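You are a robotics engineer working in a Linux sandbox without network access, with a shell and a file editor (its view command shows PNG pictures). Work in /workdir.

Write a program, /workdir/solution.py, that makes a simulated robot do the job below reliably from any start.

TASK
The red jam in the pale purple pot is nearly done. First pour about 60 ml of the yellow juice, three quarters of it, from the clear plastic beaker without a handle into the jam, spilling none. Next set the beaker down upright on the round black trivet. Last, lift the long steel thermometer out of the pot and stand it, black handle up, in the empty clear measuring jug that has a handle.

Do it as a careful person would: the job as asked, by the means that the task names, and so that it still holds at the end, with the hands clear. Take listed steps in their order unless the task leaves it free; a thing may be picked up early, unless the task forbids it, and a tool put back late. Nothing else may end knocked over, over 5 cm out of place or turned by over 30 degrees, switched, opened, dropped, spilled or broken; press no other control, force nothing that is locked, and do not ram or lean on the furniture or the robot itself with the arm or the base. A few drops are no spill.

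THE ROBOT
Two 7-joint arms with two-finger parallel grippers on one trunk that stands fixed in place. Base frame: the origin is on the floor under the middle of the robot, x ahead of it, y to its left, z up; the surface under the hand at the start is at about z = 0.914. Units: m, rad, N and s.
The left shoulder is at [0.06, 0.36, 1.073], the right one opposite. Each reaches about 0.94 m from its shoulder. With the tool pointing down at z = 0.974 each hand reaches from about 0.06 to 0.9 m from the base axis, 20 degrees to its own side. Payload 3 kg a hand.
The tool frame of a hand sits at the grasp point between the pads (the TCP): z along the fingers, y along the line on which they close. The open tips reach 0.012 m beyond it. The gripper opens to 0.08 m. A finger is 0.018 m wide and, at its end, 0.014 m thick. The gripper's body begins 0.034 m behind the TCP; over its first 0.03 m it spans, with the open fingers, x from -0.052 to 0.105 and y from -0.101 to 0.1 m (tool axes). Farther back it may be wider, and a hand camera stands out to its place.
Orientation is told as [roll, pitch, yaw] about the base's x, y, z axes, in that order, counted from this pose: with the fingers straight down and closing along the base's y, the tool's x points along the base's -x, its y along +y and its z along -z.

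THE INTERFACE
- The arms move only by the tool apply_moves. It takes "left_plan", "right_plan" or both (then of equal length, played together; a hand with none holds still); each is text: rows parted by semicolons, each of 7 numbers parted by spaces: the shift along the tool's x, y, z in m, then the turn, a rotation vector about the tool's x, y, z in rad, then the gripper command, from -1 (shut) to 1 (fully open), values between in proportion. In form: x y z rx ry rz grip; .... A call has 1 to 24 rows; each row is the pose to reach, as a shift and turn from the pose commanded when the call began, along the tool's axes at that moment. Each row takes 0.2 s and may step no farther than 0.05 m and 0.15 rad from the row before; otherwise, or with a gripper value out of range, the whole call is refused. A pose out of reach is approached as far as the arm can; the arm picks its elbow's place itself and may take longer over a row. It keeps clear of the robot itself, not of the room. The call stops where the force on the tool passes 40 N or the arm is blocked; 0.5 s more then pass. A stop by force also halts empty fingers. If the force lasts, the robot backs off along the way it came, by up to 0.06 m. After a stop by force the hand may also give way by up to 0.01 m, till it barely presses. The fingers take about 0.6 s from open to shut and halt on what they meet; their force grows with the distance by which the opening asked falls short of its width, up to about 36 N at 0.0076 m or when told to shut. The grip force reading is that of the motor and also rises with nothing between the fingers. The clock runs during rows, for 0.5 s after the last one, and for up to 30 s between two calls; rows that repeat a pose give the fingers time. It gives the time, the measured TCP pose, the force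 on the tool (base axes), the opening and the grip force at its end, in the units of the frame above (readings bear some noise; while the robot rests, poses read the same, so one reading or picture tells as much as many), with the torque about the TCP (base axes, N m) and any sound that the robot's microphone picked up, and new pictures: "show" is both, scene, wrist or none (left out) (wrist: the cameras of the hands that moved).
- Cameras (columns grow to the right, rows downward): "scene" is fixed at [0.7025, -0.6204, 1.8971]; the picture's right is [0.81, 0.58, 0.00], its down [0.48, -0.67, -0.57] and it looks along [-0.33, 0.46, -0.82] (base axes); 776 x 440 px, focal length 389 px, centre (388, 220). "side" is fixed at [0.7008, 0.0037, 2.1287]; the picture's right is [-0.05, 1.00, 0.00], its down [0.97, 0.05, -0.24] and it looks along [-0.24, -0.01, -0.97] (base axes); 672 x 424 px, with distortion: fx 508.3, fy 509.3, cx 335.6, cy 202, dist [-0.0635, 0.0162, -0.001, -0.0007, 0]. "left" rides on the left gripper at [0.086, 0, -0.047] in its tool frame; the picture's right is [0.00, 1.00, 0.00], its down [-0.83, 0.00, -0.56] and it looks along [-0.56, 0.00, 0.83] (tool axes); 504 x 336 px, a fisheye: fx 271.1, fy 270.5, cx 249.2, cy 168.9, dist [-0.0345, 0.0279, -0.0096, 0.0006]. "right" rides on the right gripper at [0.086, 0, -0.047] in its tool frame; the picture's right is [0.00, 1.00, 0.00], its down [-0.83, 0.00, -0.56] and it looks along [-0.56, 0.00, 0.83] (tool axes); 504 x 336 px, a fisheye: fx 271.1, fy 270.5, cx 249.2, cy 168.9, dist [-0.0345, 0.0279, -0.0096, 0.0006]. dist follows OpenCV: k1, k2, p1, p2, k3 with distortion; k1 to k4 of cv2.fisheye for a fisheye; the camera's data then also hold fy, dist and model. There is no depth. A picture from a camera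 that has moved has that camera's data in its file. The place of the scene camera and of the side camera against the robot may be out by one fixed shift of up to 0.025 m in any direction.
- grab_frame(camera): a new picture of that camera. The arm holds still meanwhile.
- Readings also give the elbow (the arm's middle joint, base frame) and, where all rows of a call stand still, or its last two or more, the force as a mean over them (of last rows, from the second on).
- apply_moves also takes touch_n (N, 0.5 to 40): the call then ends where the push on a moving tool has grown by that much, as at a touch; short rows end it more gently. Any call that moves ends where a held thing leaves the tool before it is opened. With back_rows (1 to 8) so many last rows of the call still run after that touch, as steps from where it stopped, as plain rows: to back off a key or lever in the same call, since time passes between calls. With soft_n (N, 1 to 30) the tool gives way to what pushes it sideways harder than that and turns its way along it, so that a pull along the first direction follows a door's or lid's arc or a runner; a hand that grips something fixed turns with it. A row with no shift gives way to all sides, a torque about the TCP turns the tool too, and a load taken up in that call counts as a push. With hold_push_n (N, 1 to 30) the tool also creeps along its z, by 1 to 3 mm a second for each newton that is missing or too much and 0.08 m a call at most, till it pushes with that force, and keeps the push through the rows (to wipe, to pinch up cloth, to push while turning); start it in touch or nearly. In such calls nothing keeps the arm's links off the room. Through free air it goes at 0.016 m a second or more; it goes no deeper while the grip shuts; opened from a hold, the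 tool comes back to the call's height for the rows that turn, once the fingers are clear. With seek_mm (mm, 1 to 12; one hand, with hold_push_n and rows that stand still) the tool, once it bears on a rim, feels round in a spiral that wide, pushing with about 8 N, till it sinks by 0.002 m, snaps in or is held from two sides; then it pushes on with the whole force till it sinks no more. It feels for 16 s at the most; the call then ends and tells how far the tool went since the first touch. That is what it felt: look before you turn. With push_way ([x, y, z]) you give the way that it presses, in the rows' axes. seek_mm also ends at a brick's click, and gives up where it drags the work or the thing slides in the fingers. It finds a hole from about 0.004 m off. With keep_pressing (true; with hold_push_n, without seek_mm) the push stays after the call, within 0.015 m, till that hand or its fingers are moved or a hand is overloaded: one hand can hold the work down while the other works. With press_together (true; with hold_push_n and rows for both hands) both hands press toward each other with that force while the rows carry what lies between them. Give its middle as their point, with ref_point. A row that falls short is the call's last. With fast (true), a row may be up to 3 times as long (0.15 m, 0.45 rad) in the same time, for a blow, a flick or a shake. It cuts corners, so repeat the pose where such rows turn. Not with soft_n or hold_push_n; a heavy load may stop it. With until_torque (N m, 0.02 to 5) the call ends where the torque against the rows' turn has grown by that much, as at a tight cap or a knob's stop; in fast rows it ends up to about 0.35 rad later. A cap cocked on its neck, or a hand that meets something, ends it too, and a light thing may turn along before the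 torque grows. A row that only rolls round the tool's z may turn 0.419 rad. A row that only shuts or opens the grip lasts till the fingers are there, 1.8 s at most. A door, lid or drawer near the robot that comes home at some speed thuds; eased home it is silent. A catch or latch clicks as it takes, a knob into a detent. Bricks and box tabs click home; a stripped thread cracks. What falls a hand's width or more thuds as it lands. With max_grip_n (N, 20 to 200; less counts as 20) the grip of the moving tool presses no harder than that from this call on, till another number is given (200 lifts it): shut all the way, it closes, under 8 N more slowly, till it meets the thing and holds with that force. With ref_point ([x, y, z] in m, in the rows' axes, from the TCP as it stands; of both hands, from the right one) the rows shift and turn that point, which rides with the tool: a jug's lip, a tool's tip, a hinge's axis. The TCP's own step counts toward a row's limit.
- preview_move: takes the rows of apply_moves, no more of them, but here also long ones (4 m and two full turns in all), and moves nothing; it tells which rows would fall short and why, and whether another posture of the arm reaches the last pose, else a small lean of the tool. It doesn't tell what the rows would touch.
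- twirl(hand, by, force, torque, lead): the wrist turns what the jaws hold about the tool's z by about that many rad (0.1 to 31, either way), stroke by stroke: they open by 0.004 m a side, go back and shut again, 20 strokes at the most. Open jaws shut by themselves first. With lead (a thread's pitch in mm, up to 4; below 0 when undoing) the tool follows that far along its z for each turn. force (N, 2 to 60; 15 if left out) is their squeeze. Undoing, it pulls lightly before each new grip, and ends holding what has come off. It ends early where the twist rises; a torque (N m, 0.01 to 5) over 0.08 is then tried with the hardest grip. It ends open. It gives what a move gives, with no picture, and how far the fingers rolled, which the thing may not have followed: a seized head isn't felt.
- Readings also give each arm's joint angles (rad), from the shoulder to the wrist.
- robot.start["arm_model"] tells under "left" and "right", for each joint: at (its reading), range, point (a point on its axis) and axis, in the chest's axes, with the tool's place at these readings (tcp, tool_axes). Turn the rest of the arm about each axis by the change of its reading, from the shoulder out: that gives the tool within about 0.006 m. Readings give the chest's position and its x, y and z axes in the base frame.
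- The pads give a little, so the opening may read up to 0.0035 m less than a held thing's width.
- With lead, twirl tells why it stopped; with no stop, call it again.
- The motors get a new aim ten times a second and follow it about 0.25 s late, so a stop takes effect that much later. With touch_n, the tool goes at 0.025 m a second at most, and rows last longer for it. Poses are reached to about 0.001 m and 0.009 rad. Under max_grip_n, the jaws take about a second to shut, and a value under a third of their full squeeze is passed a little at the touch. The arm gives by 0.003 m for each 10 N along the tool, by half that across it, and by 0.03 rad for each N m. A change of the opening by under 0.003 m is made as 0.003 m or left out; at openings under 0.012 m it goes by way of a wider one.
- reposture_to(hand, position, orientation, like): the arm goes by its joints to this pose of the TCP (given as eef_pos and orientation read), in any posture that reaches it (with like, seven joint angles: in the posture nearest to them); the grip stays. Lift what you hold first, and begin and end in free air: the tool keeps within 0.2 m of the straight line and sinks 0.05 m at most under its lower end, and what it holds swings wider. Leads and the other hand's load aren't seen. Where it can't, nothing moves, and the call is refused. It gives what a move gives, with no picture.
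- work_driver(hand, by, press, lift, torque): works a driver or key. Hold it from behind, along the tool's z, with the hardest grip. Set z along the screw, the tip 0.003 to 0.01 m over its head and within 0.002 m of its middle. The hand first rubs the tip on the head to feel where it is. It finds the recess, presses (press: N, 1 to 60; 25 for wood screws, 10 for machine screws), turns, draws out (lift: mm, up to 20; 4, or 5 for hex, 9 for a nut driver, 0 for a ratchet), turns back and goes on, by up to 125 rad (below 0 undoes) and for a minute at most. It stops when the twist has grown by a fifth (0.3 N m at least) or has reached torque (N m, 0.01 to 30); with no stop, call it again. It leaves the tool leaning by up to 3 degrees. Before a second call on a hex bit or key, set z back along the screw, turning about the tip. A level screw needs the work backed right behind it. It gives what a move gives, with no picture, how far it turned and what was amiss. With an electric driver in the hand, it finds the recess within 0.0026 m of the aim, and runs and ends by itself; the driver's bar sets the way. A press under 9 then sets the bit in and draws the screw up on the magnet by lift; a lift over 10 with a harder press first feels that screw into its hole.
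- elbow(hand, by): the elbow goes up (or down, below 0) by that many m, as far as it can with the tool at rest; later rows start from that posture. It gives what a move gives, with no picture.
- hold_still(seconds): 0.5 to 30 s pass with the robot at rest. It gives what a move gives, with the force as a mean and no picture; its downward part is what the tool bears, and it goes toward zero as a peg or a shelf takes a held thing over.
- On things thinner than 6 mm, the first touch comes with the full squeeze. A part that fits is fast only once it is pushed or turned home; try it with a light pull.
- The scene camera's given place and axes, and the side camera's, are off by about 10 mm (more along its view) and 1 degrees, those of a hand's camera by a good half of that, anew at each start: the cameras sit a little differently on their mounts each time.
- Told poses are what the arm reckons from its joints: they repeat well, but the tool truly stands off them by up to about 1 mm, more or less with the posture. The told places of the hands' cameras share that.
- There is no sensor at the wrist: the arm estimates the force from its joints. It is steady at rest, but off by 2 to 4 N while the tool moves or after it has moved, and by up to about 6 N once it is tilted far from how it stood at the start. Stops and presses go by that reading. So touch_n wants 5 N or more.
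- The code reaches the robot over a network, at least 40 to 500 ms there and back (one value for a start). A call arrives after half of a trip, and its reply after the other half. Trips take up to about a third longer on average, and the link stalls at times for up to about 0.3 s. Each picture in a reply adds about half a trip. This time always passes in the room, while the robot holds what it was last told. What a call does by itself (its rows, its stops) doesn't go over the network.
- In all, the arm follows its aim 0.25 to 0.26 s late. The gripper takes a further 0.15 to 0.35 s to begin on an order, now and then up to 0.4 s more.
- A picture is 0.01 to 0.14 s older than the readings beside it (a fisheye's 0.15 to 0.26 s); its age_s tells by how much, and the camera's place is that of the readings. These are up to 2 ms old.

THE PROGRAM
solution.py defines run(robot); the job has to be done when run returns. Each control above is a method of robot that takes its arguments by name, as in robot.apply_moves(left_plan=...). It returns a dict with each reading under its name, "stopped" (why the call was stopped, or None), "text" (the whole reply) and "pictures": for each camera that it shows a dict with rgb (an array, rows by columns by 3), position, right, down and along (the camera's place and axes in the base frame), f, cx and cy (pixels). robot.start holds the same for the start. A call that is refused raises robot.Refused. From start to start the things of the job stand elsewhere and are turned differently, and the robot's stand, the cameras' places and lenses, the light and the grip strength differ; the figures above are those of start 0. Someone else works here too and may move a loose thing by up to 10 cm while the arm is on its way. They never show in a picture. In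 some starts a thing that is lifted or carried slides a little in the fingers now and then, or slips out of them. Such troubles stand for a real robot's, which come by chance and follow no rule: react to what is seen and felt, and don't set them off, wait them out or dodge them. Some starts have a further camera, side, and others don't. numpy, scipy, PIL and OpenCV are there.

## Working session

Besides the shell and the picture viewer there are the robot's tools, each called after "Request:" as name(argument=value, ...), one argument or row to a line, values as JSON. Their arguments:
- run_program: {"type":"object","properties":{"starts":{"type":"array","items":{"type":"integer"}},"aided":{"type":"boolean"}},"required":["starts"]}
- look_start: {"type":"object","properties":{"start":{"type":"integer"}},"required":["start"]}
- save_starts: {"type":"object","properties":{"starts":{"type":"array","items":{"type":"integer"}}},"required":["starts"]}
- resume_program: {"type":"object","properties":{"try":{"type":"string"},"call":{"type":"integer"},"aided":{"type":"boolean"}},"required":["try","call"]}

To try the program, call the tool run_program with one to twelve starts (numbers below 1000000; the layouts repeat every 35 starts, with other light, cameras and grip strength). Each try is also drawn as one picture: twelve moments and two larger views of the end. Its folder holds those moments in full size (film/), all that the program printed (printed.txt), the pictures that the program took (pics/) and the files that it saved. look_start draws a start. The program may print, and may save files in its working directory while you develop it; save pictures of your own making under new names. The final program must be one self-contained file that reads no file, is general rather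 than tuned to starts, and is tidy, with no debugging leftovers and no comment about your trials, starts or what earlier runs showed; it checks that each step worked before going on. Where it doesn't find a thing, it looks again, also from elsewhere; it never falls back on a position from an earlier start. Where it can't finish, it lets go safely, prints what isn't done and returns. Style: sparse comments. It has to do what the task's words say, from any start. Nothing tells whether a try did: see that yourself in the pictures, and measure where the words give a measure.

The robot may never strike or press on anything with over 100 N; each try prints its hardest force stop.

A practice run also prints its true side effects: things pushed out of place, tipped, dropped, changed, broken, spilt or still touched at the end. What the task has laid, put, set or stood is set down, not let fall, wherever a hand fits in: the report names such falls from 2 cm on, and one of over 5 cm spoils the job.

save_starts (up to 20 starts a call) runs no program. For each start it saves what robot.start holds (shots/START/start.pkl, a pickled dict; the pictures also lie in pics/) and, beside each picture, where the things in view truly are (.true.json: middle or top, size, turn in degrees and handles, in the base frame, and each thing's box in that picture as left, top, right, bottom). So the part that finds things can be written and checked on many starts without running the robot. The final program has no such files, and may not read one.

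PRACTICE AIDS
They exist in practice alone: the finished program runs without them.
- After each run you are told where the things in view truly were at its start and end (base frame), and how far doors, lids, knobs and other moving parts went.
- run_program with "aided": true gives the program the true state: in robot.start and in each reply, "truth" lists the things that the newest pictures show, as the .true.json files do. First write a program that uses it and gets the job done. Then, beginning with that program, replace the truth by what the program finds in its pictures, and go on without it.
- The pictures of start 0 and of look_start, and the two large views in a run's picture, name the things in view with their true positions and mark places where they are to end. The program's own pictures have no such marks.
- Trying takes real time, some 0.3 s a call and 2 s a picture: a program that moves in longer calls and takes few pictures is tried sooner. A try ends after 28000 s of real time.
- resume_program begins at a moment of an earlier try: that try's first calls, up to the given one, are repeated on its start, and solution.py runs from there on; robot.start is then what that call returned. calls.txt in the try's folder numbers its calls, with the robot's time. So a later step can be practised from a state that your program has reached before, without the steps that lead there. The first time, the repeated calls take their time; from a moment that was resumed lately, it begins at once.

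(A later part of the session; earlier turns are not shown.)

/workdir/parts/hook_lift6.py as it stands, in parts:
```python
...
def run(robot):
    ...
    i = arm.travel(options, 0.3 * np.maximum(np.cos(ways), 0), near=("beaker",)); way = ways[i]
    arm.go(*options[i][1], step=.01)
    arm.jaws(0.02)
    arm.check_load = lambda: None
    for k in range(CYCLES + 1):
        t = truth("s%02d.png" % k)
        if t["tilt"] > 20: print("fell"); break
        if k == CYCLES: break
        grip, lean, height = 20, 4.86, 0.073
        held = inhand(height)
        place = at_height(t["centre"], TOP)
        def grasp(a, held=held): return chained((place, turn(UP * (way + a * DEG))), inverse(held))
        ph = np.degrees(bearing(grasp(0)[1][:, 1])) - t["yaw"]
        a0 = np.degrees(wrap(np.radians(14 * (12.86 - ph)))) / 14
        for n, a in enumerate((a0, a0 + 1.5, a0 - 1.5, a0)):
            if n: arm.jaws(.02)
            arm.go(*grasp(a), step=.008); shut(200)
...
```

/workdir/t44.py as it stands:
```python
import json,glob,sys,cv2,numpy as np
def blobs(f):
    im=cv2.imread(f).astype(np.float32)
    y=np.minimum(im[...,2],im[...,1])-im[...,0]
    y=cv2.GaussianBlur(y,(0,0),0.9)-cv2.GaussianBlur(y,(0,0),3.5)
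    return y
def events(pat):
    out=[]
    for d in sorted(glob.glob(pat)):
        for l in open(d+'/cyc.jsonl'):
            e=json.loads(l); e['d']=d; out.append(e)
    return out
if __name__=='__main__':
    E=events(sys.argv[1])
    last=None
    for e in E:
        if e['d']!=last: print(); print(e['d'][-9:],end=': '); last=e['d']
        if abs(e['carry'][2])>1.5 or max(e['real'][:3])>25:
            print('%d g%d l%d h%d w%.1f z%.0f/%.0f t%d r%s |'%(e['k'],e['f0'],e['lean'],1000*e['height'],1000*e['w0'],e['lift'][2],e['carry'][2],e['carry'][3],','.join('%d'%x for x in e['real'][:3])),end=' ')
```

```bash
cd /workdir && cp v/final_3.py solution.py
python3 t44.py 'runs/051_*'; python3 - <<'E'
import json,glob,numpy as np
for d in sorted(glob.glob('/workdir/runs/051_*')):
    ev=[json.loads(l) for l in open(d+'/cyc.jsonl')]
    print(d[-9:],len(ev),'full',np.round(np.median([e['full'] for e in ev])),'f0',sorted(set(int(e['f0']) for e in ev)),'f1',sorted(set(int(e['f1']) for e in ev)),'n',np.bincount([e['n'] for e in ev]), 'stops',[ (e['k'],e['stops']) for e in ev if e['stops']])
E
```

```text
51_start0: 0 g22 l4 h73 w3.0 z0/4 t0 r5,10,12 | 3 g21 l4 h73 w3.0 z4/3 t0 r11,14,5 | 7 g22 l4 h73 w3.2 z6/6 t1 r13,17,7 | 8 g21 l4 h73 w3.0 z-0/5 t0 r5,6,8 | 11 g21 l4 h73 w3.0 z10/10 t0 r14,13,5 | 15 g21 l4 h73 w3.0 z4/3 t0 r13,11,3 | 17 g22 l4 h73 w3.0 z13/13 t0 r33,11,6 | 18 g21 l4 h73 w3.0 z3/3 t1 r13,11,4 | 20 g21 l4 h73 w3.0 z-0/7 t0 r7,5,6 | 24 g22 l4 h73 w3.0 z8/8 t0 r14,17,10 | 28 g21 l4 h73 w3.0 z3/2 t0 r16,19,8 | 30 g21 l4 h73 w3.0 z-0/3 t0 r4,11,18 | 33 g22 l4 h73 w3.0 z11/12 t1 r17,12,7 | 
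_start120: 1 g22 l4 h73 w2.9 z6/7 t0 r12,12,7 | 7 g21 l4 h73 w3.3 z7/8 t1 r14,18,9 | 19 g22 l4 h73 w3.1 z-0/5 t0 r6,6,6 | 21 g22 l4 h73 w2.9 z-0/6 t0 r9,21,18 | 25 g21 l4 h73 w2.9 z4/4 t0 r15,19,9 | 26 g21 l4 h73 w3.3 z3/3 t0 r7,7,7 | 31 g21 l4 h73 w2.9 z10/11 t1 r9,13,7 | 
_start140: 0 g16 l4 h73 w3.0 z5/5 t0 r5,5,5 | 2 g16 l4 h73 w2.9 z-0/7 t0 r6,6,7 | 3 g16 l4 h73 w3.0 z-1/6 t0 r5,6,6 | 7 g16 l4 h73 w3.2 z-0/3 t0 r6,6,6 | 10 g16 l4 h73 w3.0 z-1/2 t0 r8,6,7 | 11 g16 l4 h73 w3.2 z5/5 t0 r11,15,7 | 12 g16 l4 h73 w2.9 z2/3 t0 r6,4,4 | 15 g16 l4 h73 w3.2 z-0/3 t0 r4,4,4 | 17 g16 l4 h73 w3.0 z-0/13 t0 r6,33,9 | 19 g16 l4 h73 w3.0 z-0/4 t0 r6,6,7 | 25 g15 l4 h73 w2.9 z0/2 t0 r9,8,9 | 26 g17 l4 h73 w2.9 z-0/2 t0 r6,11,10 | 27 g16 l4 h73 w3.2 z19/19 t0 r11,10,10 | 28 g16 l4 h73 w3.0 z-0/4 t0 r6,5,5 | 29 g16 l4 h73 w2.9 z0/2 t0 r7,8,8 | 32 g16 l4 h73 w3.2 z4/4 t0 r6,7,10 | 33 g16 l4 h73 w2.9 z-0/2 t0 r9,8,7 | 34 g16 l4 h73 w2.9 z4/4 t0 r16,15,10 | 35 g16 l4 h73 w2.9 z1/2 t0 r8,7,7 | 
_start149: 1 g16 l4 h73 w3.0 z-0/7 t0 r6,6,7 | 2 g16 l4 h73 w3.0 z4/5 t0 r6,6,6 | 4 g16 l4 h73 w3.3 z10/10 t0 r10,5,5 | 5 g16 l4 h73 w3.0 z4/4 t0 r6,6,7 | 7 g15 l4 h73 w3.0 z-1/5 t0 r5,7,6 | 9 g16 l4 h73 w3.0 z-1/5 t0 r7,6,6 | 10 g16 l4 h73 w3.0 z3/3 t0 r5,5,5 | 11 g16 l4 h73 w3.0 z7/6 t1 r15,8,4 | 12 g16 l4 h73 w3.0 z9/8 t0 r6,5,6 | 13 g15 l4 h73 w3.0 z5/5 t1 r11,10,4 | 14 g16 l4 h73 w3.0 z3/3 t0 r4,6,7 | 15 g15 l4 h73 w3.3 z4/5 t0 r14,12,7 | 16 g16 l4 h73 w3.0 z-1/5 t0 r5,7,6 | 17 g16 l4 h73 w3.0 z4/3 t0 r12,6,7 | 21 g16 l4 h73 w3.3 z-0/3 t0 r7,7,6 | 22 g16 l4 h73 w3.3 z-1/6 t0 r5,8,9 | 24 g16 l4 h73 w3.0 z-0/5 t0 r8,6,7 | 27 g16 l4 h73 w3.0 z-1/5 t0 r5,6,6 | 28 g16 l4 h73 w3.3 z-1/-2 t0 r6,6,5 | 29 g16 l4 h73 w3.0 z7/7 t0 r21,11,5 | 30 g16 l4 h73 w3.0 z-1/6 t0 r6,6,6 | 31 g16 l4 h73 w3.0 z-4/-3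 t1 r8,8,8 | 32 g16 l4 h73 w3.0 z1/7 t0 r22,15,6 | 34 g16 l4 h73 w3.0 z-3/-3 t1 r7,6,8 | 35 g16 l4 h73 w3.0 z1/3 t0 r8,4,6 | 
_start174: 1 g21 l4 h73 w2.9 z9/10 t1 r14,14,7 | 2 g21 l4 h73 w3.1 z-1/2 t0 r6,5,5 | 22 g21 l4 h73 w2.9 z10/10 t0 r17,10,11 | 28 g22 l4 h73 w2.9 z4/3 t0 r13,16,7 | 30 g21 l4 h73 w2.9 z9/8 t0 r11,7,6 | 32 g21 l4 h73 w2.9 z12/18 t1 r8,18,8 | 
start2005: 2 g20 l4 h73 w2.9 z11/11 t0 r12,15,6 | 3 g20 l4 h73 w2.9 z6/6 t0 r8,17,6 | 5 g20 l4 h73 w2.9 z-0/6 t0 r6,15,13 | 7 g21 l4 h73 w2.9 z6/6 t0 r12,17,8 | 11 g21 l4 h73 w2.9 z1/6 t0 r5,8,14 | 16 g20 l4 h73 w2.9 z1/7 t0 r7,14,9 | 17 g21 l4 h73 w2.9 z6/6 t0 r11,14,9 | 19 g21 l4 h73 w2.9 z0/5 t0 r6,9,7 | 22 g21 l4 h73 w2.9 z12/12 t0 r14,9,8 | 27 g21 l4 h73 w2.9 z6/6 t0 r9,16,9 | 29 g21 l4 h73 w2.9 z11/10 t1 r8,5,5 | 35 g20 l4 h73 w2.9 z-1/4 t0 r5,5,6 | 
start2015: 2 g20 l4 h73 w3.2 z0/6 t0 r4,6,6 | 17 g21 l4 h73 w3.2 z6/6 t0 r10,12,6 | 22 g20 l4 h73 w3.2 z-1/12 t0 r5,12,17 | 34 g20 l4 h73 w2.8 z-1/-2 t0 r5,8,10 | 
start2064: 0 g22 l4 h73 w3.0 z-0/4 t0 r6,5,6 | 3 g22 l4 h73 w2.9 z4/4 t0 r12,12,5 | 7 g21 l4 h73 w2.9 z2/2 t1 r9,6,6 | 12 g22 l4 h73 w3.1 z-1/2 t0 r3,4,4 | 14 g22 l4 h73 w3.0 z-1/6 t0 r3,4,5 | 18 g22 l4 h73 w2.9 z3/3 t1 r16,14,5 | 20 g22 l4 h73 w2.9 z4/3 t1 r12,15,7 | 22 g22 l4 h73 w2.9 z-1/4 t0 r6,13,11 | 28 g23 l4 h73 w2.9 z4/3 t1 r24,17,7 | 
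start2067: 0 g16 l4 h73 w3.0 z-0/10 t0 r6,28,7 | 1 g16 l4 h73 w3.0 z-0/5 t1 r5,5,7 | 2 g16 l4 h73 w3.0 z-0/2 t0 r4,6,6 | 5 g16 l4 h73 w3.0 z0/5 t0 r6,6,8 | 11 g16 l4 h73 w3.0 z-0/3 t0 r5,4,4 | 16 g15 l4 h73 w3.0 z57/59 t0 r35,7,6 | 
start2068: 3 g17 l4 h73 w2.9 z-0/9 t0 r4,18,8 | 7 g17 l4 h73 w2.9 z1/2 t0 r5,6,6 | 8 g17 l4 h73 w2.9 z-0/2 t0 r6,6,7 | 9 g17 l4 h73 w2.9 z6/6 t0 r16,14,7 | 11 g17 l4 h73 w2.9 z22/22 t1 r23,8,7 | 15 g17 l4 h73 w2.9 z10/10 t0 r16,18,7 | 16 g17 l4 h73 w3.1 z16/16 t1 r5,5,5 | 19 g18 l4 h73 w3.3 z4/4 t0 r6,9,6 | 21 g17 l4 h73 w2.9 z17/17 t0 r5,8,6 | 24 g17 l4 h73 w2.9 z0/2 t0 r7,6,6 | 25 g18 l4 h73 w2.9 z0/2 t0 r8,8,8 | 29 g18 l4 h73 w3.1 z-0/3 t0 r6,7,5 | 32 g17 l4 h73 w3.1 z18/17 t1 r34,8,8 | 51_start0 36 full 36.0 f0 [21, 22] f1 [17, 18, 20, 21, 22] n [35  1] stops [(17, ['None'])]
_start120 36 full 22.0 f0 [21, 22] f1 [21, 22] n [ 6 20  0 10] stops []
_start140 36 full 27.0 f0 [15, 16, 17] f1 [15, 16, 17, 27] n [30  3  2  1] stops [(17, ['None'])]
_start149 36 full 27.0 f0 [15, 16] f1 [14, 15, 16, 17] n [31  0  4  1] stops []
_start174 36 full 36.0 f0 [21, 22] f1 [18, 20, 21, 22] n [36] stops []
start2005 36 full 21.0 f0 [20, 21, 22] f1 [20, 21] n [33  3] stops []
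start2015 36 full 34.0 f0 [19, 20, 21] f1 [18, 20, 21] n [25  8  1  2] stops []
start2064 36 full 44.0 f0 [21, 22, 23] f1 [18, 19, 20, 21, 22, 23] n [33  3] stops []
start2067 17 full 27.0 f0 [15, 16, 17] f1 [15, 16, 21] n [17] stops [(0, ['None']), (16, ['None'])]
start2068 36 full 29.0 f0 [17, 18] f1 [16, 17, 18] n [24  2  1  9] stops [(11, ['None']), (32, ['None'])]
```

```bash
cd /workdir && sed 's/grip, lean, height = 20, 4.86, 0.073/grip, lean, height = 200, 4.86, 0.077/' parts/hook_lift6.py > parts/hook_lift7.py && cat lib.py parts/e_job.py parts/hook_lift7.py > solution.py && diff parts/hook_lift6.py parts/hook_lift7.py
```

```text
37c37
<         grip, lean, height = 20, 4.86, 0.073
---
>         grip, lean, height = 200, 4.86, 0.077
```

Request:
run_program(
  starts=[0,174,2015,2005,2064,2068,2067,149,120,140],
  aided=true,
)

```text
start 0: the program ran to its end; ended at 659 s after 544 calls; force stops 0; side effects: none; picture: runs/052_start0/film.png
truly, at the start (base frame, m): measuring beaker middle [0.409, 0.172, 0.965], turned -84.0 degrees; jam pot middle [0.549, -0.129, 0.975], turned 3.0 degrees; trivet top [0.448, 0.469, 0.932], turned -57.0 degrees; jam thermometer middle [0.586, 0.004, 1.08], turned -16.0 degrees; measuring jug top [0.501, -0.487, 0.918], turned -166.0 degrees; dotted spatula middle [0.448, -0.166, 1.015], turned 111.0 degrees; thermometer clip middle [0.59, 0.004, 1.024], turned to -7.7 degrees (shut -19.0, open 25.0)
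truly, at the end (base frame, m): measuring beaker middle [0.399, 0.129, 0.965], turned -90.0 degrees; jam pot middle [0.549, -0.129, 0.975], turned 3.0 degrees; trivet top [0.448, 0.469, 0.932], turned -57.0 degrees; jam thermometer middle [0.587, 0.004, 1.081], turned -17.0 degrees; measuring jug top [0.501, -0.487, 0.918], turned -166.0 degrees; trivet middle [0.448, 0.469, 0.923], turned -57.0 degrees; dotted spatula middle [0.448, -0.166, 1.015], turned 111.0 degrees; measuring jug middle [0.487, -0.491, 0.986], turned -166.0 degrees; drawer cabinet top drawer middle [0.564, 0.416, 0.766], slid to 0.0 (shut 0.0, open 0.4); jar lid middle [0.795, 0.18, 0.994], turned -80.0 degrees; capped canning jar middle [0.795, 0.18, 0.956], turned -80.0 degrees; open canning jar middle [0.795, 0.28, 0.956], turned -60.0 degrees; spoon rest middle [0.725, 0.4, 0.928], turned -6.0 degrees; dial middle [0.805, 0.065, 0.962], turned to 0.0 degrees (shut 0.0, open 355.0); kitchen timer middle [0.805, 0.065, 0.931], turned -100.0 degrees; strawberry middle [0.65, -0.415, 0.929], turned 111.0 degrees
truly, parts that move: thermometer clip turns from -19 (shut) to 25 (open) degrees: -7.7 at the start, -7.9 to -7.7 on the way, -7.9 at the end; dial turns from 0 (shut) to 355 (open) degrees: 0 at the start, 0 to 0 on the way, 0 at the end; drawer cabinet top drawer slides from 0 (shut) to 400 (open) mm: 0 at the start, 0 to 0 on the way, 0 at the end

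start 174: the program ran to its end; ended at 789 s after 568 calls; force stops 0; side effects: spilled 2 ml, and the words allow no drop; something was spilt; picture: runs/052_start174/film.png
truly, at the start (base frame, m): measuring beaker middle [0.609, 0.239, 0.965], turned -91.0 degrees; jam pot middle [0.426, -0.052, 0.975], turned 81.0 degrees; trivet top [0.377, 0.398, 0.932], turned 108.0 degrees; jam thermometer middle [0.304, 0.013, 1.08], turned 61.0 degrees; measuring jug top [0.368, -0.369, 0.918], turned -66.0 degrees; dotted spatula middle [0.44, -0.158, 1.015], turned -172.0 degrees; jar lid middle [0.745, 0.18, 0.994], turned -80.0 degrees; open canning jar middle [0.745, 0.28, 0.956], turned -60.0 degrees; capped canning jar middle [0.745, 0.18, 0.956], turned -80.0 degrees; spoon rest middle [0.675, 0.4, 0.928], turned -6.0 degrees; ladle middle [0.845, 0.34, 0.958], turned -87.0 degrees; dial middle [0.755, 0.065, 0.962], turned to 0.0 degrees (shut 0.0, open 355.0); trivet middle [0.377, 0.398, 0.923], turned 108.0 degrees; measuring jug middle [0.374, -0.382, 0.986], turned -66.0 degrees
truly, at the end (base frame, m): measuring beaker middle [0.612, 0.266, 0.965], turned -80.0 degrees; jam pot middle [0.426, -0.052, 0.975], turned 81.0 degrees; trivet top [0.377, 0.398, 0.932], turned 108.0 degrees; jam thermometer middle [0.304, 0.013, 1.08], turned 61.0 degrees; measuring jug top [0.368, -0.369, 0.918], turned -66.0 degrees; spoon rest middle [0.675, 0.4, 0.928], turned -6.0 degrees; open canning jar middle [0.745, 0.28, 0.956], turned -60.0 degrees; jar lid middle [0.745, 0.18, 0.994], turned -80.0 degrees; capped canning jar middle [0.745, 0.18, 0.956], turned -80.0 degrees; trivet middle [0.377, 0.398, 0.923], turned 108.0 degrees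; ladle middle [0.845, 0.34, 0.958], turned -87.0 degrees; drawer cabinet top drawer middle [0.514, 0.416, 0.766], slid to 0.0 (shut 0.0, open 0.4); dial middle [0.755, 0.065, 0.962], turned to 0.0 degrees (shut 0.0, open 355.0); kitchen timer middle [0.755, 0.065, 0.931], turned -100.0 degrees; measuring jug middle [0.374, -0.382, 0.986], turned -66.0 degrees; potato masher middle [0.955, 0.37, 0.944], turned 88.0 degrees
truly, parts that move: dial turns from 0 (shut) to 355 (open) degrees: 0 at the start, 0 to 0 on the way, 0 at the end; thermometer clip turns from -19 (shut) to 25 (open) degrees: -7.7 at the start, -7.7 to -7.7 on the way, -7.7 at the end; drawer cabinet top drawer slides from 0 (shut) to 400 (open) mm: 0 at the start, 0 to 0 on the way, 0 at the end

start 2015: the program ran to its end; ended at 680 s after 562 calls; force stops 0; side effects: spilled 8 ml or g; spilled 8 ml, and the words allow no drop; something was spilt; picture: runs/052_start2015/film.png
truly, at the start (base frame, m): measuring beaker middle [0.524, 0.187, 0.965], turned 3.0 degrees; jam pot middle [0.475, -0.07, 0.975], turned -91.0 degrees; trivet top [0.377, 0.423, 0.932], turned 166.0 degrees; jam thermometer middle [0.606, -0.116, 1.08], turned -110.0 degrees; measuring jug top [0.438, -0.483, 0.918], turned 163.0 degrees; thermometer clip middle [0.605, -0.12, 1.024], turned to -7.7 degrees (shut -19.0, open 25.0); dotted spatula middle [0.445, 0.033, 1.015], turned 17.0 degrees
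truly, at the end (base frame, m): measuring beaker middle [0.563, 0.162, 0.965], turned 13.0 degrees; jam pot middle [0.475, -0.07, 0.975], turned -91.0 degrees; trivet top [0.377, 0.423, 0.932], turned 166.0 degrees; jam thermometer middle [0.606, -0.116, 1.08], turned -110.0 degrees; measuring jug top [0.438, -0.483, 0.918], turned 163.0 degrees; dotted spatula middle [0.445, 0.033, 1.015], turned 17.0 degrees; jar lid middle [0.745, 0.18, 0.994], turned -80.0 degrees; capped canning jar middle [0.745, 0.18, 0.956], turned -80.0 degrees; open canning jar middle [0.745, 0.28, 0.956], turned -60.0 degrees; dial middle [0.755, 0.065, 0.962], turned to 0.0 degrees (shut 0.0, open 355.0); kitchen timer middle [0.755, 0.065, 0.931], turned -100.0 degrees; spoon rest middle [0.675, 0.4, 0.928], turned -6.0 degrees; trivet middle [0.377, 0.423, 0.923], turned 166.0 degrees; ladle middle [0.845, 0.34, 0.958], turned -87.0 degrees; measuring jug middle [0.424, -0.479, 0.986], turned 163.0 degrees; pot holder middle [0.915, 0.08, 0.92], turned -86.0 degrees
truly, parts that move: thermometer clip turns from -19 (shut) to 25 (open) degrees: -7.7 at the start, -7.8 to -7.7 on the way, -7.8 at the end; dial turns from 0 (shut) to 355 (open) degrees: 0 at the start, 0 to 0 on the way, 0 at the end

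start 2005: the program ran to its end; ended at 801 s after 592 calls; force stops 0; side effects: spilled 4 ml or g; spilled 4 ml, and the words allow no drop; something was spilt; picture: runs/052_start2005/film.png
truly, at the start (base frame, m): measuring beaker middle [0.616, 0.269, 0.965], turned 79.0 degrees; jam pot middle [0.415, 0.011, 0.975], turned -86.0 degrees; trivet top [0.393, 0.563, 0.932], turned 166.0 degrees; jam thermometer middle [0.549, -0.025, 1.08], turned -106.0 degrees; dotted spatula middle [0.377, 0.111, 1.015], turned 21.0 degrees; jar lid middle [0.745, 0.23, 0.994], turned -80.0 degrees; strawberry middle [0.61, -0.27, 0.929], turned -90.0 degrees; measuring jug middle [0.364, -0.351, 0.986], turned 56.0 degrees; open canning jar middle [0.745, 0.33, 0.956], turned -60.0 degrees; capped canning jar middle [0.745, 0.23, 0.956], turned -80.0 degrees; spoon rest middle [0.675, 0.45, 0.928], turned -6.0 degrees; strawberry middle [0.65, -0.32, 0.93], turned -23.0 degrees; strawberry middle [0.69, -0.286, 0.927], turned 46.0 degrees; trivet middle [0.393, 0.563, 0.923], turned 166.0 degrees; strawberry middle [0.6, -0.365, 0.929], turned 111.0 degrees
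truly, at the end (base frame, m): measuring beaker middle [0.64, 0.282, 0.965], turned 104.0 degrees; jam pot middle [0.415, 0.011, 0.975], turned -86.0 degrees; trivet top [0.393, 0.563, 0.932], turned 166.0 degrees; jam thermometer middle [0.549, -0.025, 1.08], turned -106.0 degrees; open canning jar middle [0.745, 0.33, 0.956], turned -60.0 degrees; jar lid middle [0.745, 0.23, 0.994], turned -80.0 degrees; capped canning jar middle [0.745, 0.23, 0.956], turned -80.0 degrees; spoon rest middle [0.675, 0.45, 0.928], turned -6.0 degrees; ladle middle [0.845, 0.39, 0.958], turned -87.0 degrees; dial middle [0.755, 0.115, 0.962], turned to 0.0 degrees (shut 0.0, open 355.0); kitchen timer middle [0.755, 0.115, 0.931], turned -100.0 degrees; dotted spatula middle [0.377, 0.111, 1.015], turned 21.0 degrees; trivet middle [0.393, 0.563, 0.923], turned 166.0 degrees; measuring jug middle [0.364, -0.351, 0.986], turned 56.0 degrees; pot holder middle [0.915, 0.13, 0.92], turned -86.0 degrees; potato masher middle [0.955, 0.42, 0.944], turned 88.0 degrees
truly, parts that move: dial turns from 0 (shut) to 355 (open) degrees: 0 at the start, 0 to 0 on the way, 0 at the end

start 2064: the program ran to its end; ended at 745 s after 559 calls; force stops 0; side effects: none; picture: runs/052_start2064/film.png
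truly, at the start (base frame, m): measuring beaker middle [0.609, 0.239, 0.965], turned -91.0 degrees; jam pot middle [0.426, -0.052, 0.975], turned 81.0 degrees; trivet top [0.377, 0.398, 0.932], turned 108.0 degrees; jam thermometer middle [0.304, 0.013, 1.08], turned 61.0 degrees; measuring jug top [0.368, -0.369, 0.918], turned -66.0 degrees; dotted spatula middle [0.44, -0.158, 1.015], turned -172.0 degrees; jar lid middle [0.745, 0.18, 0.994], turned -80.0 degrees; thermometer clip middle [0.305, 0.017, 1.024], turned to -7.7 degrees (shut -19.0, open 25.0); trivet middle [0.377, 0.398, 0.923], turned 108.0 degrees; open canning jar middle [0.745, 0.28, 0.956], turned -60.0 degrees; capped canning jar middle [0.745, 0.18, 0.956], turned -80.0 degrees; spoon rest middle [0.675, 0.4, 0.928], turned -6.0 degrees; dial middle [0.755, 0.065, 0.962], turned to 0.0 degrees (shut 0.0, open 355.0)
truly, at the end (base frame, m): measuring beaker middle [0.629, 0.238, 0.965], turned -80.0 degrees; jam pot middle [0.426, -0.052, 0.975], turned 81.0 degrees; trivet top [0.377, 0.398, 0.932], turned 108.0 degrees; jam thermometer middle [0.304, 0.013, 1.08], turned 61.0 degrees; measuring jug top [0.368, -0.369, 0.918], turned -66.0 degrees; open canning jar middle [0.745, 0.28, 0.956], turned -60.0 degrees; jar lid middle [0.745, 0.18, 0.994], turned -80.0 degrees; spoon rest middle [0.675, 0.4, 0.928], turned -6.0 degrees; capped canning jar middle [0.745, 0.18, 0.956], turned -80.0 degrees; ladle middle [0.845, 0.34, 0.958], turned -87.0 degrees; dial middle [0.755, 0.065, 0.962], turned to 0.0 degrees (shut 0.0, open 355.0); kitchen timer middle [0.755, 0.065, 0.931], turned -100.0 degrees; trivet middle [0.377, 0.398, 0.923], turned 108.0 degrees; measuring jug middle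 [0.374, -0.382, 0.986], turned -66.0 degrees; potato masher middle [0.955, 0.37, 0.944], turned 88.0 degrees; pot holder middle [0.915, 0.08, 0.92], turned -86.0 degrees
truly, parts that move: thermometer clip turns from -19 (shut) to 25 (open) degrees: -7.7 at the start, -7.7 to -7.7 on the way, -7.7 at the end; dial turns from 0 (shut) to 355 (open) degrees: 0 at the start, 0 to 0 on the way, 0 at the end

start 2068: the program ran to its end; ended at 732 s after 580 calls; force stops 0; side effects: spilled 3 ml, and the words allow no drop; something was spilt; picture: runs/052_start2068/film.png
truly, at the start (base frame, m): measuring beaker middle [0.35, 0.24, 0.965], turned -90.0 degrees; jam pot middle [0.385, -0.015, 0.975], turned -87.0 degrees; trivet top [0.384, 0.587, 0.932], turned 93.0 degrees; jam thermometer middle [0.519, -0.051, 1.08], turned -106.0 degrees; measuring jug top [0.421, -0.466, 0.918], turned -170.0 degrees; thermometer clip middle [0.519, -0.056, 1.024], turned to -7.7 degrees (shut -19.0, open 25.0); skimmer middle [0.942, -0.18, 1.257], turned -175.0 degrees; jar lid middle [0.695, 0.23, 0.994], turned -80.0 degrees; slotted spoon middle [0.942, -0.28, 1.267], turned 173.0 degrees; strawberry middle [0.56, -0.27, 0.929], turned -90.0 degrees; strawberry middle [0.6, -0.32, 0.93], turned -23.0 degrees; strawberry middle [0.64, -0.286, 0.927], turned 46.0 degrees; strawberry middle [0.55, -0.365, 0.929], turned 111.0 degrees; strawberry middle [0.65, -0.355, 0.93], turned 178.0 degrees; dotted spatula middle [0.348, 0.085, 1.015], turned 21.0 degrees; turner middle [0.94, -0.38, 1.266], turned 180.0 degrees
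truly, at the end (base frame, m): measuring beaker middle [0.339, 0.236, 0.965], turned -88.0 degrees; jam pot middle [0.385, -0.015, 0.975], turned -87.0 degrees; trivet top [0.384, 0.587, 0.932], turned 93.0 degrees; jam thermometer middle [0.519, -0.051, 1.08], turned -106.0 degrees; measuring jug top [0.421, -0.466, 0.918], turned -170.0 degrees; dotted spatula middle [0.348, 0.085, 1.015], turned 22.0 degrees; drawer cabinet top drawer middle [0.464, 0.466, 0.766], slid to 0.0 (shut 0.0, open 0.4); jar lid middle [0.695, 0.23, 0.994], turned -80.0 degrees; capped canning jar middle [0.695, 0.23, 0.956], turned -80.0 degrees; measuring jug middle [0.407, -0.469, 0.986], turned -170.0 degrees; open canning jar middle [0.695, 0.33, 0.956], turned -60.0 degrees; spoon rest middle [0.625, 0.45, 0.928], turned -6.0 degrees; trivet middle [0.384, 0.587, 0.923], turned 93.0 degrees; dial middle [0.705, 0.115, 0.962], turned to 0.0 degrees (shut 0.0, open 355.0); kitchen timer middle [0.705, 0.115, 0.931], turned -100.0 degrees; strawberry middle [0.55, -0.365, 0.929], turned 111.0 degrees
truly, parts that move: thermometer clip turns from -19 (shut) to 25 (open) degrees: -7.7 at the start, -7.7 to -7.7 on the way, -7.7 at the end; dial turns from 0 (shut) to 355 (open) degrees: 0 at the start, 0 to 0 on the way, 0 at the end; drawer cabinet top drawer slides from 0 (shut) to 400 (open) mm: 0 at the start, 0 to 0 on the way, 0 at the end

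start 2067: the program ran to its end; ended at 689 s after 550 calls; force stops 0; side effects: none; picture: runs/052_start2067/film.png
truly, at the start (base frame, m): measuring beaker middle [0.358, 0.117, 0.965], turned -76.0 degrees; jam pot middle [0.395, -0.162, 0.975], turned 3.0 degrees; trivet top [0.328, 0.316, 0.932], turned -73.0 degrees; jam thermometer middle [0.433, -0.029, 1.08], turned -17.0 degrees; measuring jug top [0.311, -0.604, 0.918], turned -37.0 degrees; thermometer clip middle [0.437, -0.029, 1.024], turned to -7.7 degrees (shut -19.0, open 25.0); jar lid middle [0.695, 0.13, 0.994], turned -80.0 degrees; skimmer middle [0.942, -0.28, 1.257], turned -175.0 degrees; slotted spoon middle [0.942, -0.38, 1.267], turned 173.0 degrees; turner middle [0.94, -0.48, 1.266], turned 180.0 degrees; strawberry middle [0.56, -0.37, 0.929], turned -90.0 degrees; strawberry middle [0.6, -0.42, 0.93], turned -23.0 degrees; strawberry middle [0.64, -0.386, 0.927], turned 46.0 degrees; capped canning jar middle [0.695, 0.13, 0.956], turned -80.0 degrees; open canning jar middle [0.695, 0.23, 0.956], turned -60.0 degrees; strawberry middle [0.65, -0.455, 0.93], turned 178.0 degrees
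truly, at the end (base frame, m): measuring beaker middle [0.36, 0.103, 0.965], turned -79.0 degrees; jam pot middle [0.395, -0.162, 0.975], turned 3.0 degrees; trivet top [0.328, 0.316, 0.932], turned -73.0 degrees; jam thermometer middle [0.434, -0.029, 1.081], turned -17.0 degrees; measuring jug top [0.311, -0.604, 0.918], turned -37.0 degrees; trivet middle [0.328, 0.316, 0.923], turned -73.0 degrees; thermometer clip middle [0.438, -0.029, 1.024], turned to -7.9 degrees (shut -19.0, open 25.0); drawer cabinet top drawer middle [0.464, 0.366, 0.766], slid to 0.0 (shut 0.0, open 0.4); jar lid middle [0.695, 0.13, 0.994], turned -80.0 degrees; capped canning jar middle [0.695, 0.13, 0.956], turned -80.0 degrees; dotted spatula middle [0.294, -0.198, 1.015], turned 111.0 degrees; open canning jar middle [0.695, 0.23, 0.956], turned -60.0 degrees; spoon rest middle [0.625, 0.35, 0.928], turned -6.0 degrees; dial middle [0.705, 0.015, 0.962], turned to 0.0 degrees (shut 0.0, open 355.0); kitchen timer middle [0.705, 0.015, 0.931], turned -100.0 degrees; measuring jug middle [0.323, -0.613, 0.986], turned -37.0 degrees
truly, parts that move: thermometer clip turns from -19 (shut) to 25 (open) degrees: -7.7 at the start, -7.9 to -7.7 on the way, -7.9 at the end; drawer cabinet top drawer slides from 0 (shut) to 400 (open) mm: 0 at the start, 0 to 0 on the way, 0 at the end; dial turns from 0 (shut) to 355 (open) degrees: 0 at the start, 0 to 0 on the way, 0 at the end

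start 149: the program ran to its end; ended at 722 s after 553 calls; force stops 0; side effects: spilled 2 ml, and the words allow no drop; something was spilt; picture: runs/052_start149/film.png
truly, at the start (base frame, m): measuring beaker middle [0.333, 0.227, 0.965], turned -11.0 degrees; jam pot middle [0.497, -0.023, 0.975], turned 7.0 degrees; trivet top [0.418, 0.457, 0.932], turned -100.0 degrees; jam thermometer middle [0.525, 0.113, 1.08], turned -13.0 degrees; measuring jug top [0.402, -0.544, 0.918], turned -175.0 degrees; thermometer clip middle [0.529, 0.113, 1.024], turned to -7.7 degrees (shut -19.0, open 25.0); jar lid middle [0.745, 0.23, 0.994], turned -80.0 degrees; capped canning jar middle [0.745, 0.23, 0.956], turned -80.0 degrees; open canning jar middle [0.745, 0.33, 0.956], turned -60.0 degrees; dotted spatula middle [0.399, -0.066, 1.015], turned 114.0 degrees; dial middle [0.755, 0.115, 0.962], turned to 0.0 degrees (shut 0.0, open 355.0); kitchen timer middle [0.755, 0.115, 0.931], turned -100.0 degrees; spoon rest middle [0.675, 0.45, 0.928], turned -6.0 degrees; ladle middle [0.845, 0.39, 0.958], turned -87.0 degrees; trivet middle [0.418, 0.457, 0.923], turned -100.0 degrees
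truly, at the end (base frame, m): measuring beaker middle [0.293, 0.221, 0.965], turned -18.0 degrees; jam pot middle [0.497, -0.023, 0.975], turned 7.0 degrees; trivet top [0.418, 0.457, 0.932], turned -100.0 degrees; jam thermometer middle [0.526, 0.112, 1.081], turned -13.0 degrees; measuring jug top [0.402, -0.544, 0.918], turned -175.0 degrees; thermometer clip middle [0.53, 0.113, 1.024], turned to -7.9 degrees (shut -19.0, open 25.0); trivet middle [0.418, 0.457, 0.923], turned -100.0 degrees; dotted spatula middle [0.399, -0.066, 1.015], turned 115.0 degrees; measuring jug middle [0.387, -0.545, 0.986], turned -175.0 degrees; jar lid middle [0.745, 0.23, 0.994], turned -80.0 degrees; capped canning jar middle [0.745, 0.23, 0.956], turned -80.0 degrees; spoon rest middle [0.675, 0.45, 0.928], turned -6.0 degrees; open canning jar middle [0.745, 0.33, 0.956], turned -60.0 degrees; strawberry middle [0.6, -0.365, 0.929], turned 111.0 degrees; dial middle [0.755, 0.115, 0.962], turned to 0.0 degrees (shut 0.0, open 355.0); kitchen timer middle [0.755, 0.115, 0.931], turned -100.0 degrees
truly, parts that move: thermometer clip turns from -19 (shut) to 25 (open) degrees: -7.7 at the start, -7.9 to -7.7 on the way, -7.9 at the end; dial turns from 0 (shut) to 355 (open) degrees: 0 at the start, 0 to 0 on the way, 0 at the end

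start 120: the program ran to its end; ended at 854 s after 649 calls; force stops 0; side effects: none; picture: runs/052_start120/film.png
truly, at the start (base frame, m): measuring beaker middle [0.355, 0.175, 0.965], turned -42.0 degrees; jam pot middle [0.488, -0.066, 0.975], turned 4.0 degrees; trivet top [0.38, 0.398, 0.932], turned -111.0 degrees; jam thermometer middle [0.524, 0.068, 1.08], turned -16.0 degrees; measuring jug top [0.385, -0.601, 0.918], turned -18.0 degrees; thermometer clip middle [0.528, 0.068, 1.024], turned to -7.7 degrees (shut -19.0, open 25.0); dotted spatula middle [0.388, -0.104, 1.015], turned 111.0 degrees; strawberry middle [0.61, -0.32, 0.929], turned -90.0 degrees; jar lid middle [0.745, 0.18, 0.994], turned -80.0 degrees; strawberry middle [0.65, -0.37, 0.93], turned -23.0 degrees; strawberry middle [0.6, -0.415, 0.929], turned 111.0 degrees
truly, at the end (base frame, m): measuring beaker middle [0.391, 0.164, 0.965], turned -4.0 degrees; jam pot middle [0.488, -0.066, 0.975], turned 4.0 degrees; trivet top [0.38, 0.398, 0.932], turned -111.0 degrees; jam thermometer middle [0.524, 0.067, 1.081], turned -16.0 degrees; measuring jug top [0.385, -0.601, 0.918], turned -18.0 degrees; thermometer clip middle [0.528, 0.068, 1.024], turned to -7.9 degrees (shut -19.0, open 25.0); trivet middle [0.38, 0.398, 0.923], turned -111.0 degrees; dotted spatula middle [0.388, -0.104, 1.015], turned 112.0 degrees; drawer cabinet top drawer middle [0.514, 0.416, 0.766], slid to 0.0 (shut 0.0, open 0.4); jar lid middle [0.745, 0.18, 0.994], turned -80.0 degrees; capped canning jar middle [0.745, 0.18, 0.956], turned -80.0 degrees; measuring jug middle [0.399, -0.606, 0.986], turned -18.0 degrees; open canning jar middle [0.745, 0.28, 0.956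], turned -60.0 degrees; spoon rest middle [0.675, 0.4, 0.928], turned -6.0 degrees; dial middle [0.755, 0.065, 0.962], turned to 0.0 degrees (shut 0.0, open 355.0); kitchen timer middle [0.755, 0.065, 0.931], turned -100.0 degrees
truly, parts that move: thermometer clip turns from -19 (shut) to 25 (open) degrees: -7.7 at the start, -7.9 to -7.7 on the way, -7.9 at the end; drawer cabinet top drawer slides from 0 (shut) to 400 (open) mm: 0 at the start, 0 to 0 on the way, 0 at the end; dial turns from 0 (shut) to 355 (open) degrees: 0 at the start, 0 to 0 on the way, 0 at the end

start 140: the program ran to its end; ended at 710 s after 547 calls; force stops 0; side effects: none; picture: runs/052_start140/film.png
truly, at the start (base frame, m): measuring beaker middle [0.409, 0.172, 0.965], turned -84.0 degrees; jam pot middle [0.549, -0.129, 0.975], turned 3.0 degrees; trivet top [0.448, 0.469, 0.932], turned -57.0 degrees; jam thermometer middle [0.586, 0.004, 1.08], turned -16.0 degrees; measuring jug top [0.501, -0.487, 0.918], turned -166.0 degrees; dotted spatula middle [0.448, -0.166, 1.015], turned 111.0 degrees; thermometer clip middle [0.59, 0.004, 1.024], turned to -7.7 degrees (shut -19.0, open 25.0); jar lid middle [0.795, 0.18, 0.994], turned -80.0 degrees; capped canning jar middle [0.795, 0.18, 0.956], turned -80.0 degrees; open canning jar middle [0.795, 0.28, 0.956], turned -60.0 degrees; trivet middle [0.448, 0.469, 0.923], turned -57.0 degrees
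truly, at the end (base frame, m): measuring beaker middle [0.417, 0.154, 0.965], turned -83.0 degrees; jam pot middle [0.549, -0.129, 0.975], turned 3.0 degrees; trivet top [0.448, 0.469, 0.932], turned -57.0 degrees; jam thermometer middle [0.587, 0.004, 1.081], turned -17.0 degrees; measuring jug top [0.501, -0.487, 0.918], turned -166.0 degrees; trivet middle [0.448, 0.469, 0.923], turned -57.0 degrees; measuring jug middle [0.487, -0.491, 0.986], turned -166.0 degrees; drawer cabinet top drawer middle [0.564, 0.416, 0.766], slid to 0.0 (shut 0.0, open 0.4); dotted spatula middle [0.448, -0.166, 1.015], turned 111.0 degrees; jar lid middle [0.795, 0.18, 0.994], turned -80.0 degrees; capped canning jar middle [0.795, 0.18, 0.956], turned -80.0 degrees; open canning jar middle [0.795, 0.28, 0.956], turned -60.0 degrees; spoon rest middle [0.725, 0.4, 0.928], turned -6.0 degrees; dial middle [0.805, 0.065, 0.962], turned to 0.0 degrees (shut 0.0, open 355.0); kitchen timer middle [0.805, 0.065, 0.931], turned -100.0 degrees; strawberry middle [0.65, -0.415, 0.929], turned 111.0 degrees
truly, parts that move: thermometer clip turns from -19 (shut) to 25 (open) degrees: -7.7 at the start, -7.9 to -7.7 on the way, -7.9 at the end; dial turns from 0 (shut) to 355 (open) degrees: 0 at the start, 0 to 0 on the way, 0 at the end; drawer cabinet top drawer slides from 0 (shut) to 400 (open) mm: 0 at the start, 0 to 0 on the way, 0 at the end
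```

```bash
cd /workdir && cp v/final_3.py solution.py
python3 t44.py 'runs/052_*'
```

```text
52_start0: 1 g36 l4 h77 w2.7 z4/3 t0 r11,17,8 | 2 g35 l4 h77 w2.7 z-0/3 t0 r7,11,22 | 5 g36 l4 h77 w3.0 z2/3 t1 r7,16,14 | 13 g36 l4 h77 w2.7 z2/3 t0 r13,17,7 | 14 g35 l4 h77 w3.0 z-0/3 t1 r8,8,21 | 22 g36 l4 h77 w2.7 z2/2 t0 r6,12,5 | 24 g36 l4 h77 w2.7 z8/8 t1 r10,6,6 | 30 g36 l4 h77 w2.7 z3/3 t1 r10,17,8 | 35 g35 l4 h77 w2.7 z12/3 t1 r6,20,12 | 
_start120: 3 g22 l4 h77 w2.9 z11/11 t0 r7,8,7 | 4 g21 l4 h77 w2.9 z8/8 t0 r6,6,6 | 15 g22 l4 h77 w2.9 z-0/5 t0 r7,16,13 | 17 g22 l4 h77 w2.9 z13/13 t0 r15,8,8 | 32 g21 l4 h77 w2.9 z6/6 t0 r15,12,7 | 
_start140: 0 g27 l4 h77 w2.9 z3/3 t0 r10,11,5 | 1 g27 l4 h77 w2.9 z0/2 t0 r6,8,7 | 4 g27 l4 h77 w2.9 z12/12 t1 r7,6,7 | 7 g26 l4 h77 w3.0 z3/3 t0 r9,12,5 | 11 g26 l4 h77 w3.0 z4/3 t0 r17,18,9 | 20 g26 l4 h77 w2.9 z10/9 t1 r7,7,7 | 22 g27 l4 h77 w2.9 z11/11 t0 r13,7,6 | 31 g27 l4 h77 w2.9 z3/2 t0 r8,6,6 | 33 g26 l4 h77 w2.9 z11/10 t0 r10,7,6 | 
_start149: 1 g27 l4 h77 w3.0 z2/2 t1 r13,11,7 | 9 g26 l4 h77 w3.0 z4/3 t1 r16,27,14 | 11 g27 l4 h77 w2.7 z8/8 t0 r17,15,7 | 22 g26 l4 h77 w3.0 z4/4 t1 r12,15,6 | 35 g27 l4 h77 w3.0 z-1/-2 t1 r7,7,7 | 
_start174: 10 g35 l4 h77 w2.9 z10/10 t1 r13,7,9 | 13 g36 l4 h77 w2.8 z-0/3 t0 r5,13,19 | 17 g36 l4 h77 w2.9 z14/13 t1 r16,13,7 | 23 g36 l4 h77 w2.8 z0/3 t0 r7,6,16 | 24 g35 l4 h77 w2.8 z0/4 t0 r5,14,12 | 32 g35 l4 h77 w2.8 z4/4 t0 r10,20,10 | 
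start2005: 0 g21 l4 h77 w2.9 z6/5 t0 r9,14,7 | 1 g20 l4 h77 w2.9 z0/7 t0 r7,8,8 | 2 g21 l4 h77 w2.9 z-0/4 t0 r6,16,11 | 4 g21 l4 h77 w2.9 z6/6 t0 r11,11,6 | 6 g21 l4 h77 w2.9 z12/12 t0 r7,7,8 | 16 g20 l4 h77 w2.9 z20/34 t2 r15,17,6 | 19 g21 l4 h77 w2.9 z7/7 t1 r15,14,7 | 
start2015: 0 g34 l4 h77 w2.8 z6/6 t0 r28,32,9 | 3 g33 l4 h77 w2.8 z17/16 t1 r8,6,7 | 4 g33 l4 h77 w2.8 z-0/6 t1 r7,20,18 | 9 g34 l4 h77 w2.8 z4/4 t0 r15,23,9 | 13 g33 l4 h77 w2.8 z6/6 t1 r15,18,11 | 16 g33 l4 h77 w2.8 z-0/4 t0 r8,19,16 | 17 g34 l4 h77 w2.8 z4/5 t1 r14,16,6 | 19 g33 l4 h77 w2.8 z5/5 t1 r18,16,9 | 20 g34 l4 h77 w2.8 z-0/4 t0 r6,12,17 | 23 g34 l4 h77 w2.8 z6/6 t1 r20,14,7 | 26 g34 l4 h77 w2.8 z-0/3 t1 r6,14,11 | 34 g33 l4 h77 w2.8 z6/6 t1 r11,9,5 | 
start2064: 9 g44 l4 h77 w3.0 z-1/2 t1 r7,25,17 | 11 g44 l4 h77 w2.8 z2/2 t1 r12,22,7 | 31 g44 l4 h77 w2.8 z-0/-2 t0 r6,8,7 | 
start2067: 4 g26 l4 h77 w3.0 z-0/4 t0 r7,11,7 | 7 g27 l4 h77 w3.0 z3/3 t0 r7,9,5 | 11 g26 l4 h77 w3.0 z5/5 t0 r10,11,8 | 17 g27 l4 h77 w3.0 z4/4 t0 r13,16,7 | 18 g27 l4 h77 w3.0 z-0/5 t0 r6,9,10 | 20 g26 l4 h77 w3.0 z3/3 t0 r12,17,9 | 23 g27 l4 h77 w3.0 z3/3 t0 r8,8,6 | 29 g27 l4 h77 w3.0 z4/4 t0 r8,13,5 | 32 g27 l4 h77 w3.0 z5/5 t0 r13,17,7 | 
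start2068: 12 g29 l4 h77 w2.9 z4/4 t0 r15,15,7 | 14 g28 l4 h77 w2.9 z5/5 t0 r12,20,10 | 15 g29 l4 h77 w2.9 z6/6 t1 r12,26,10 | 17 g29 l4 h77 w2.9 z0/3 t0 r9,15,21 | 26 g28 l4 h77 w2.9 z8/8 t1 r6,6,6 | 28 g28 l4 h77 w2.9 z-1/4 t1 r8,14,16 | 
```

```bash
cd /workdir && cp v/final_3.py solution.py && cmp solution.py v/final_3.py
```

```text
(no output)
```

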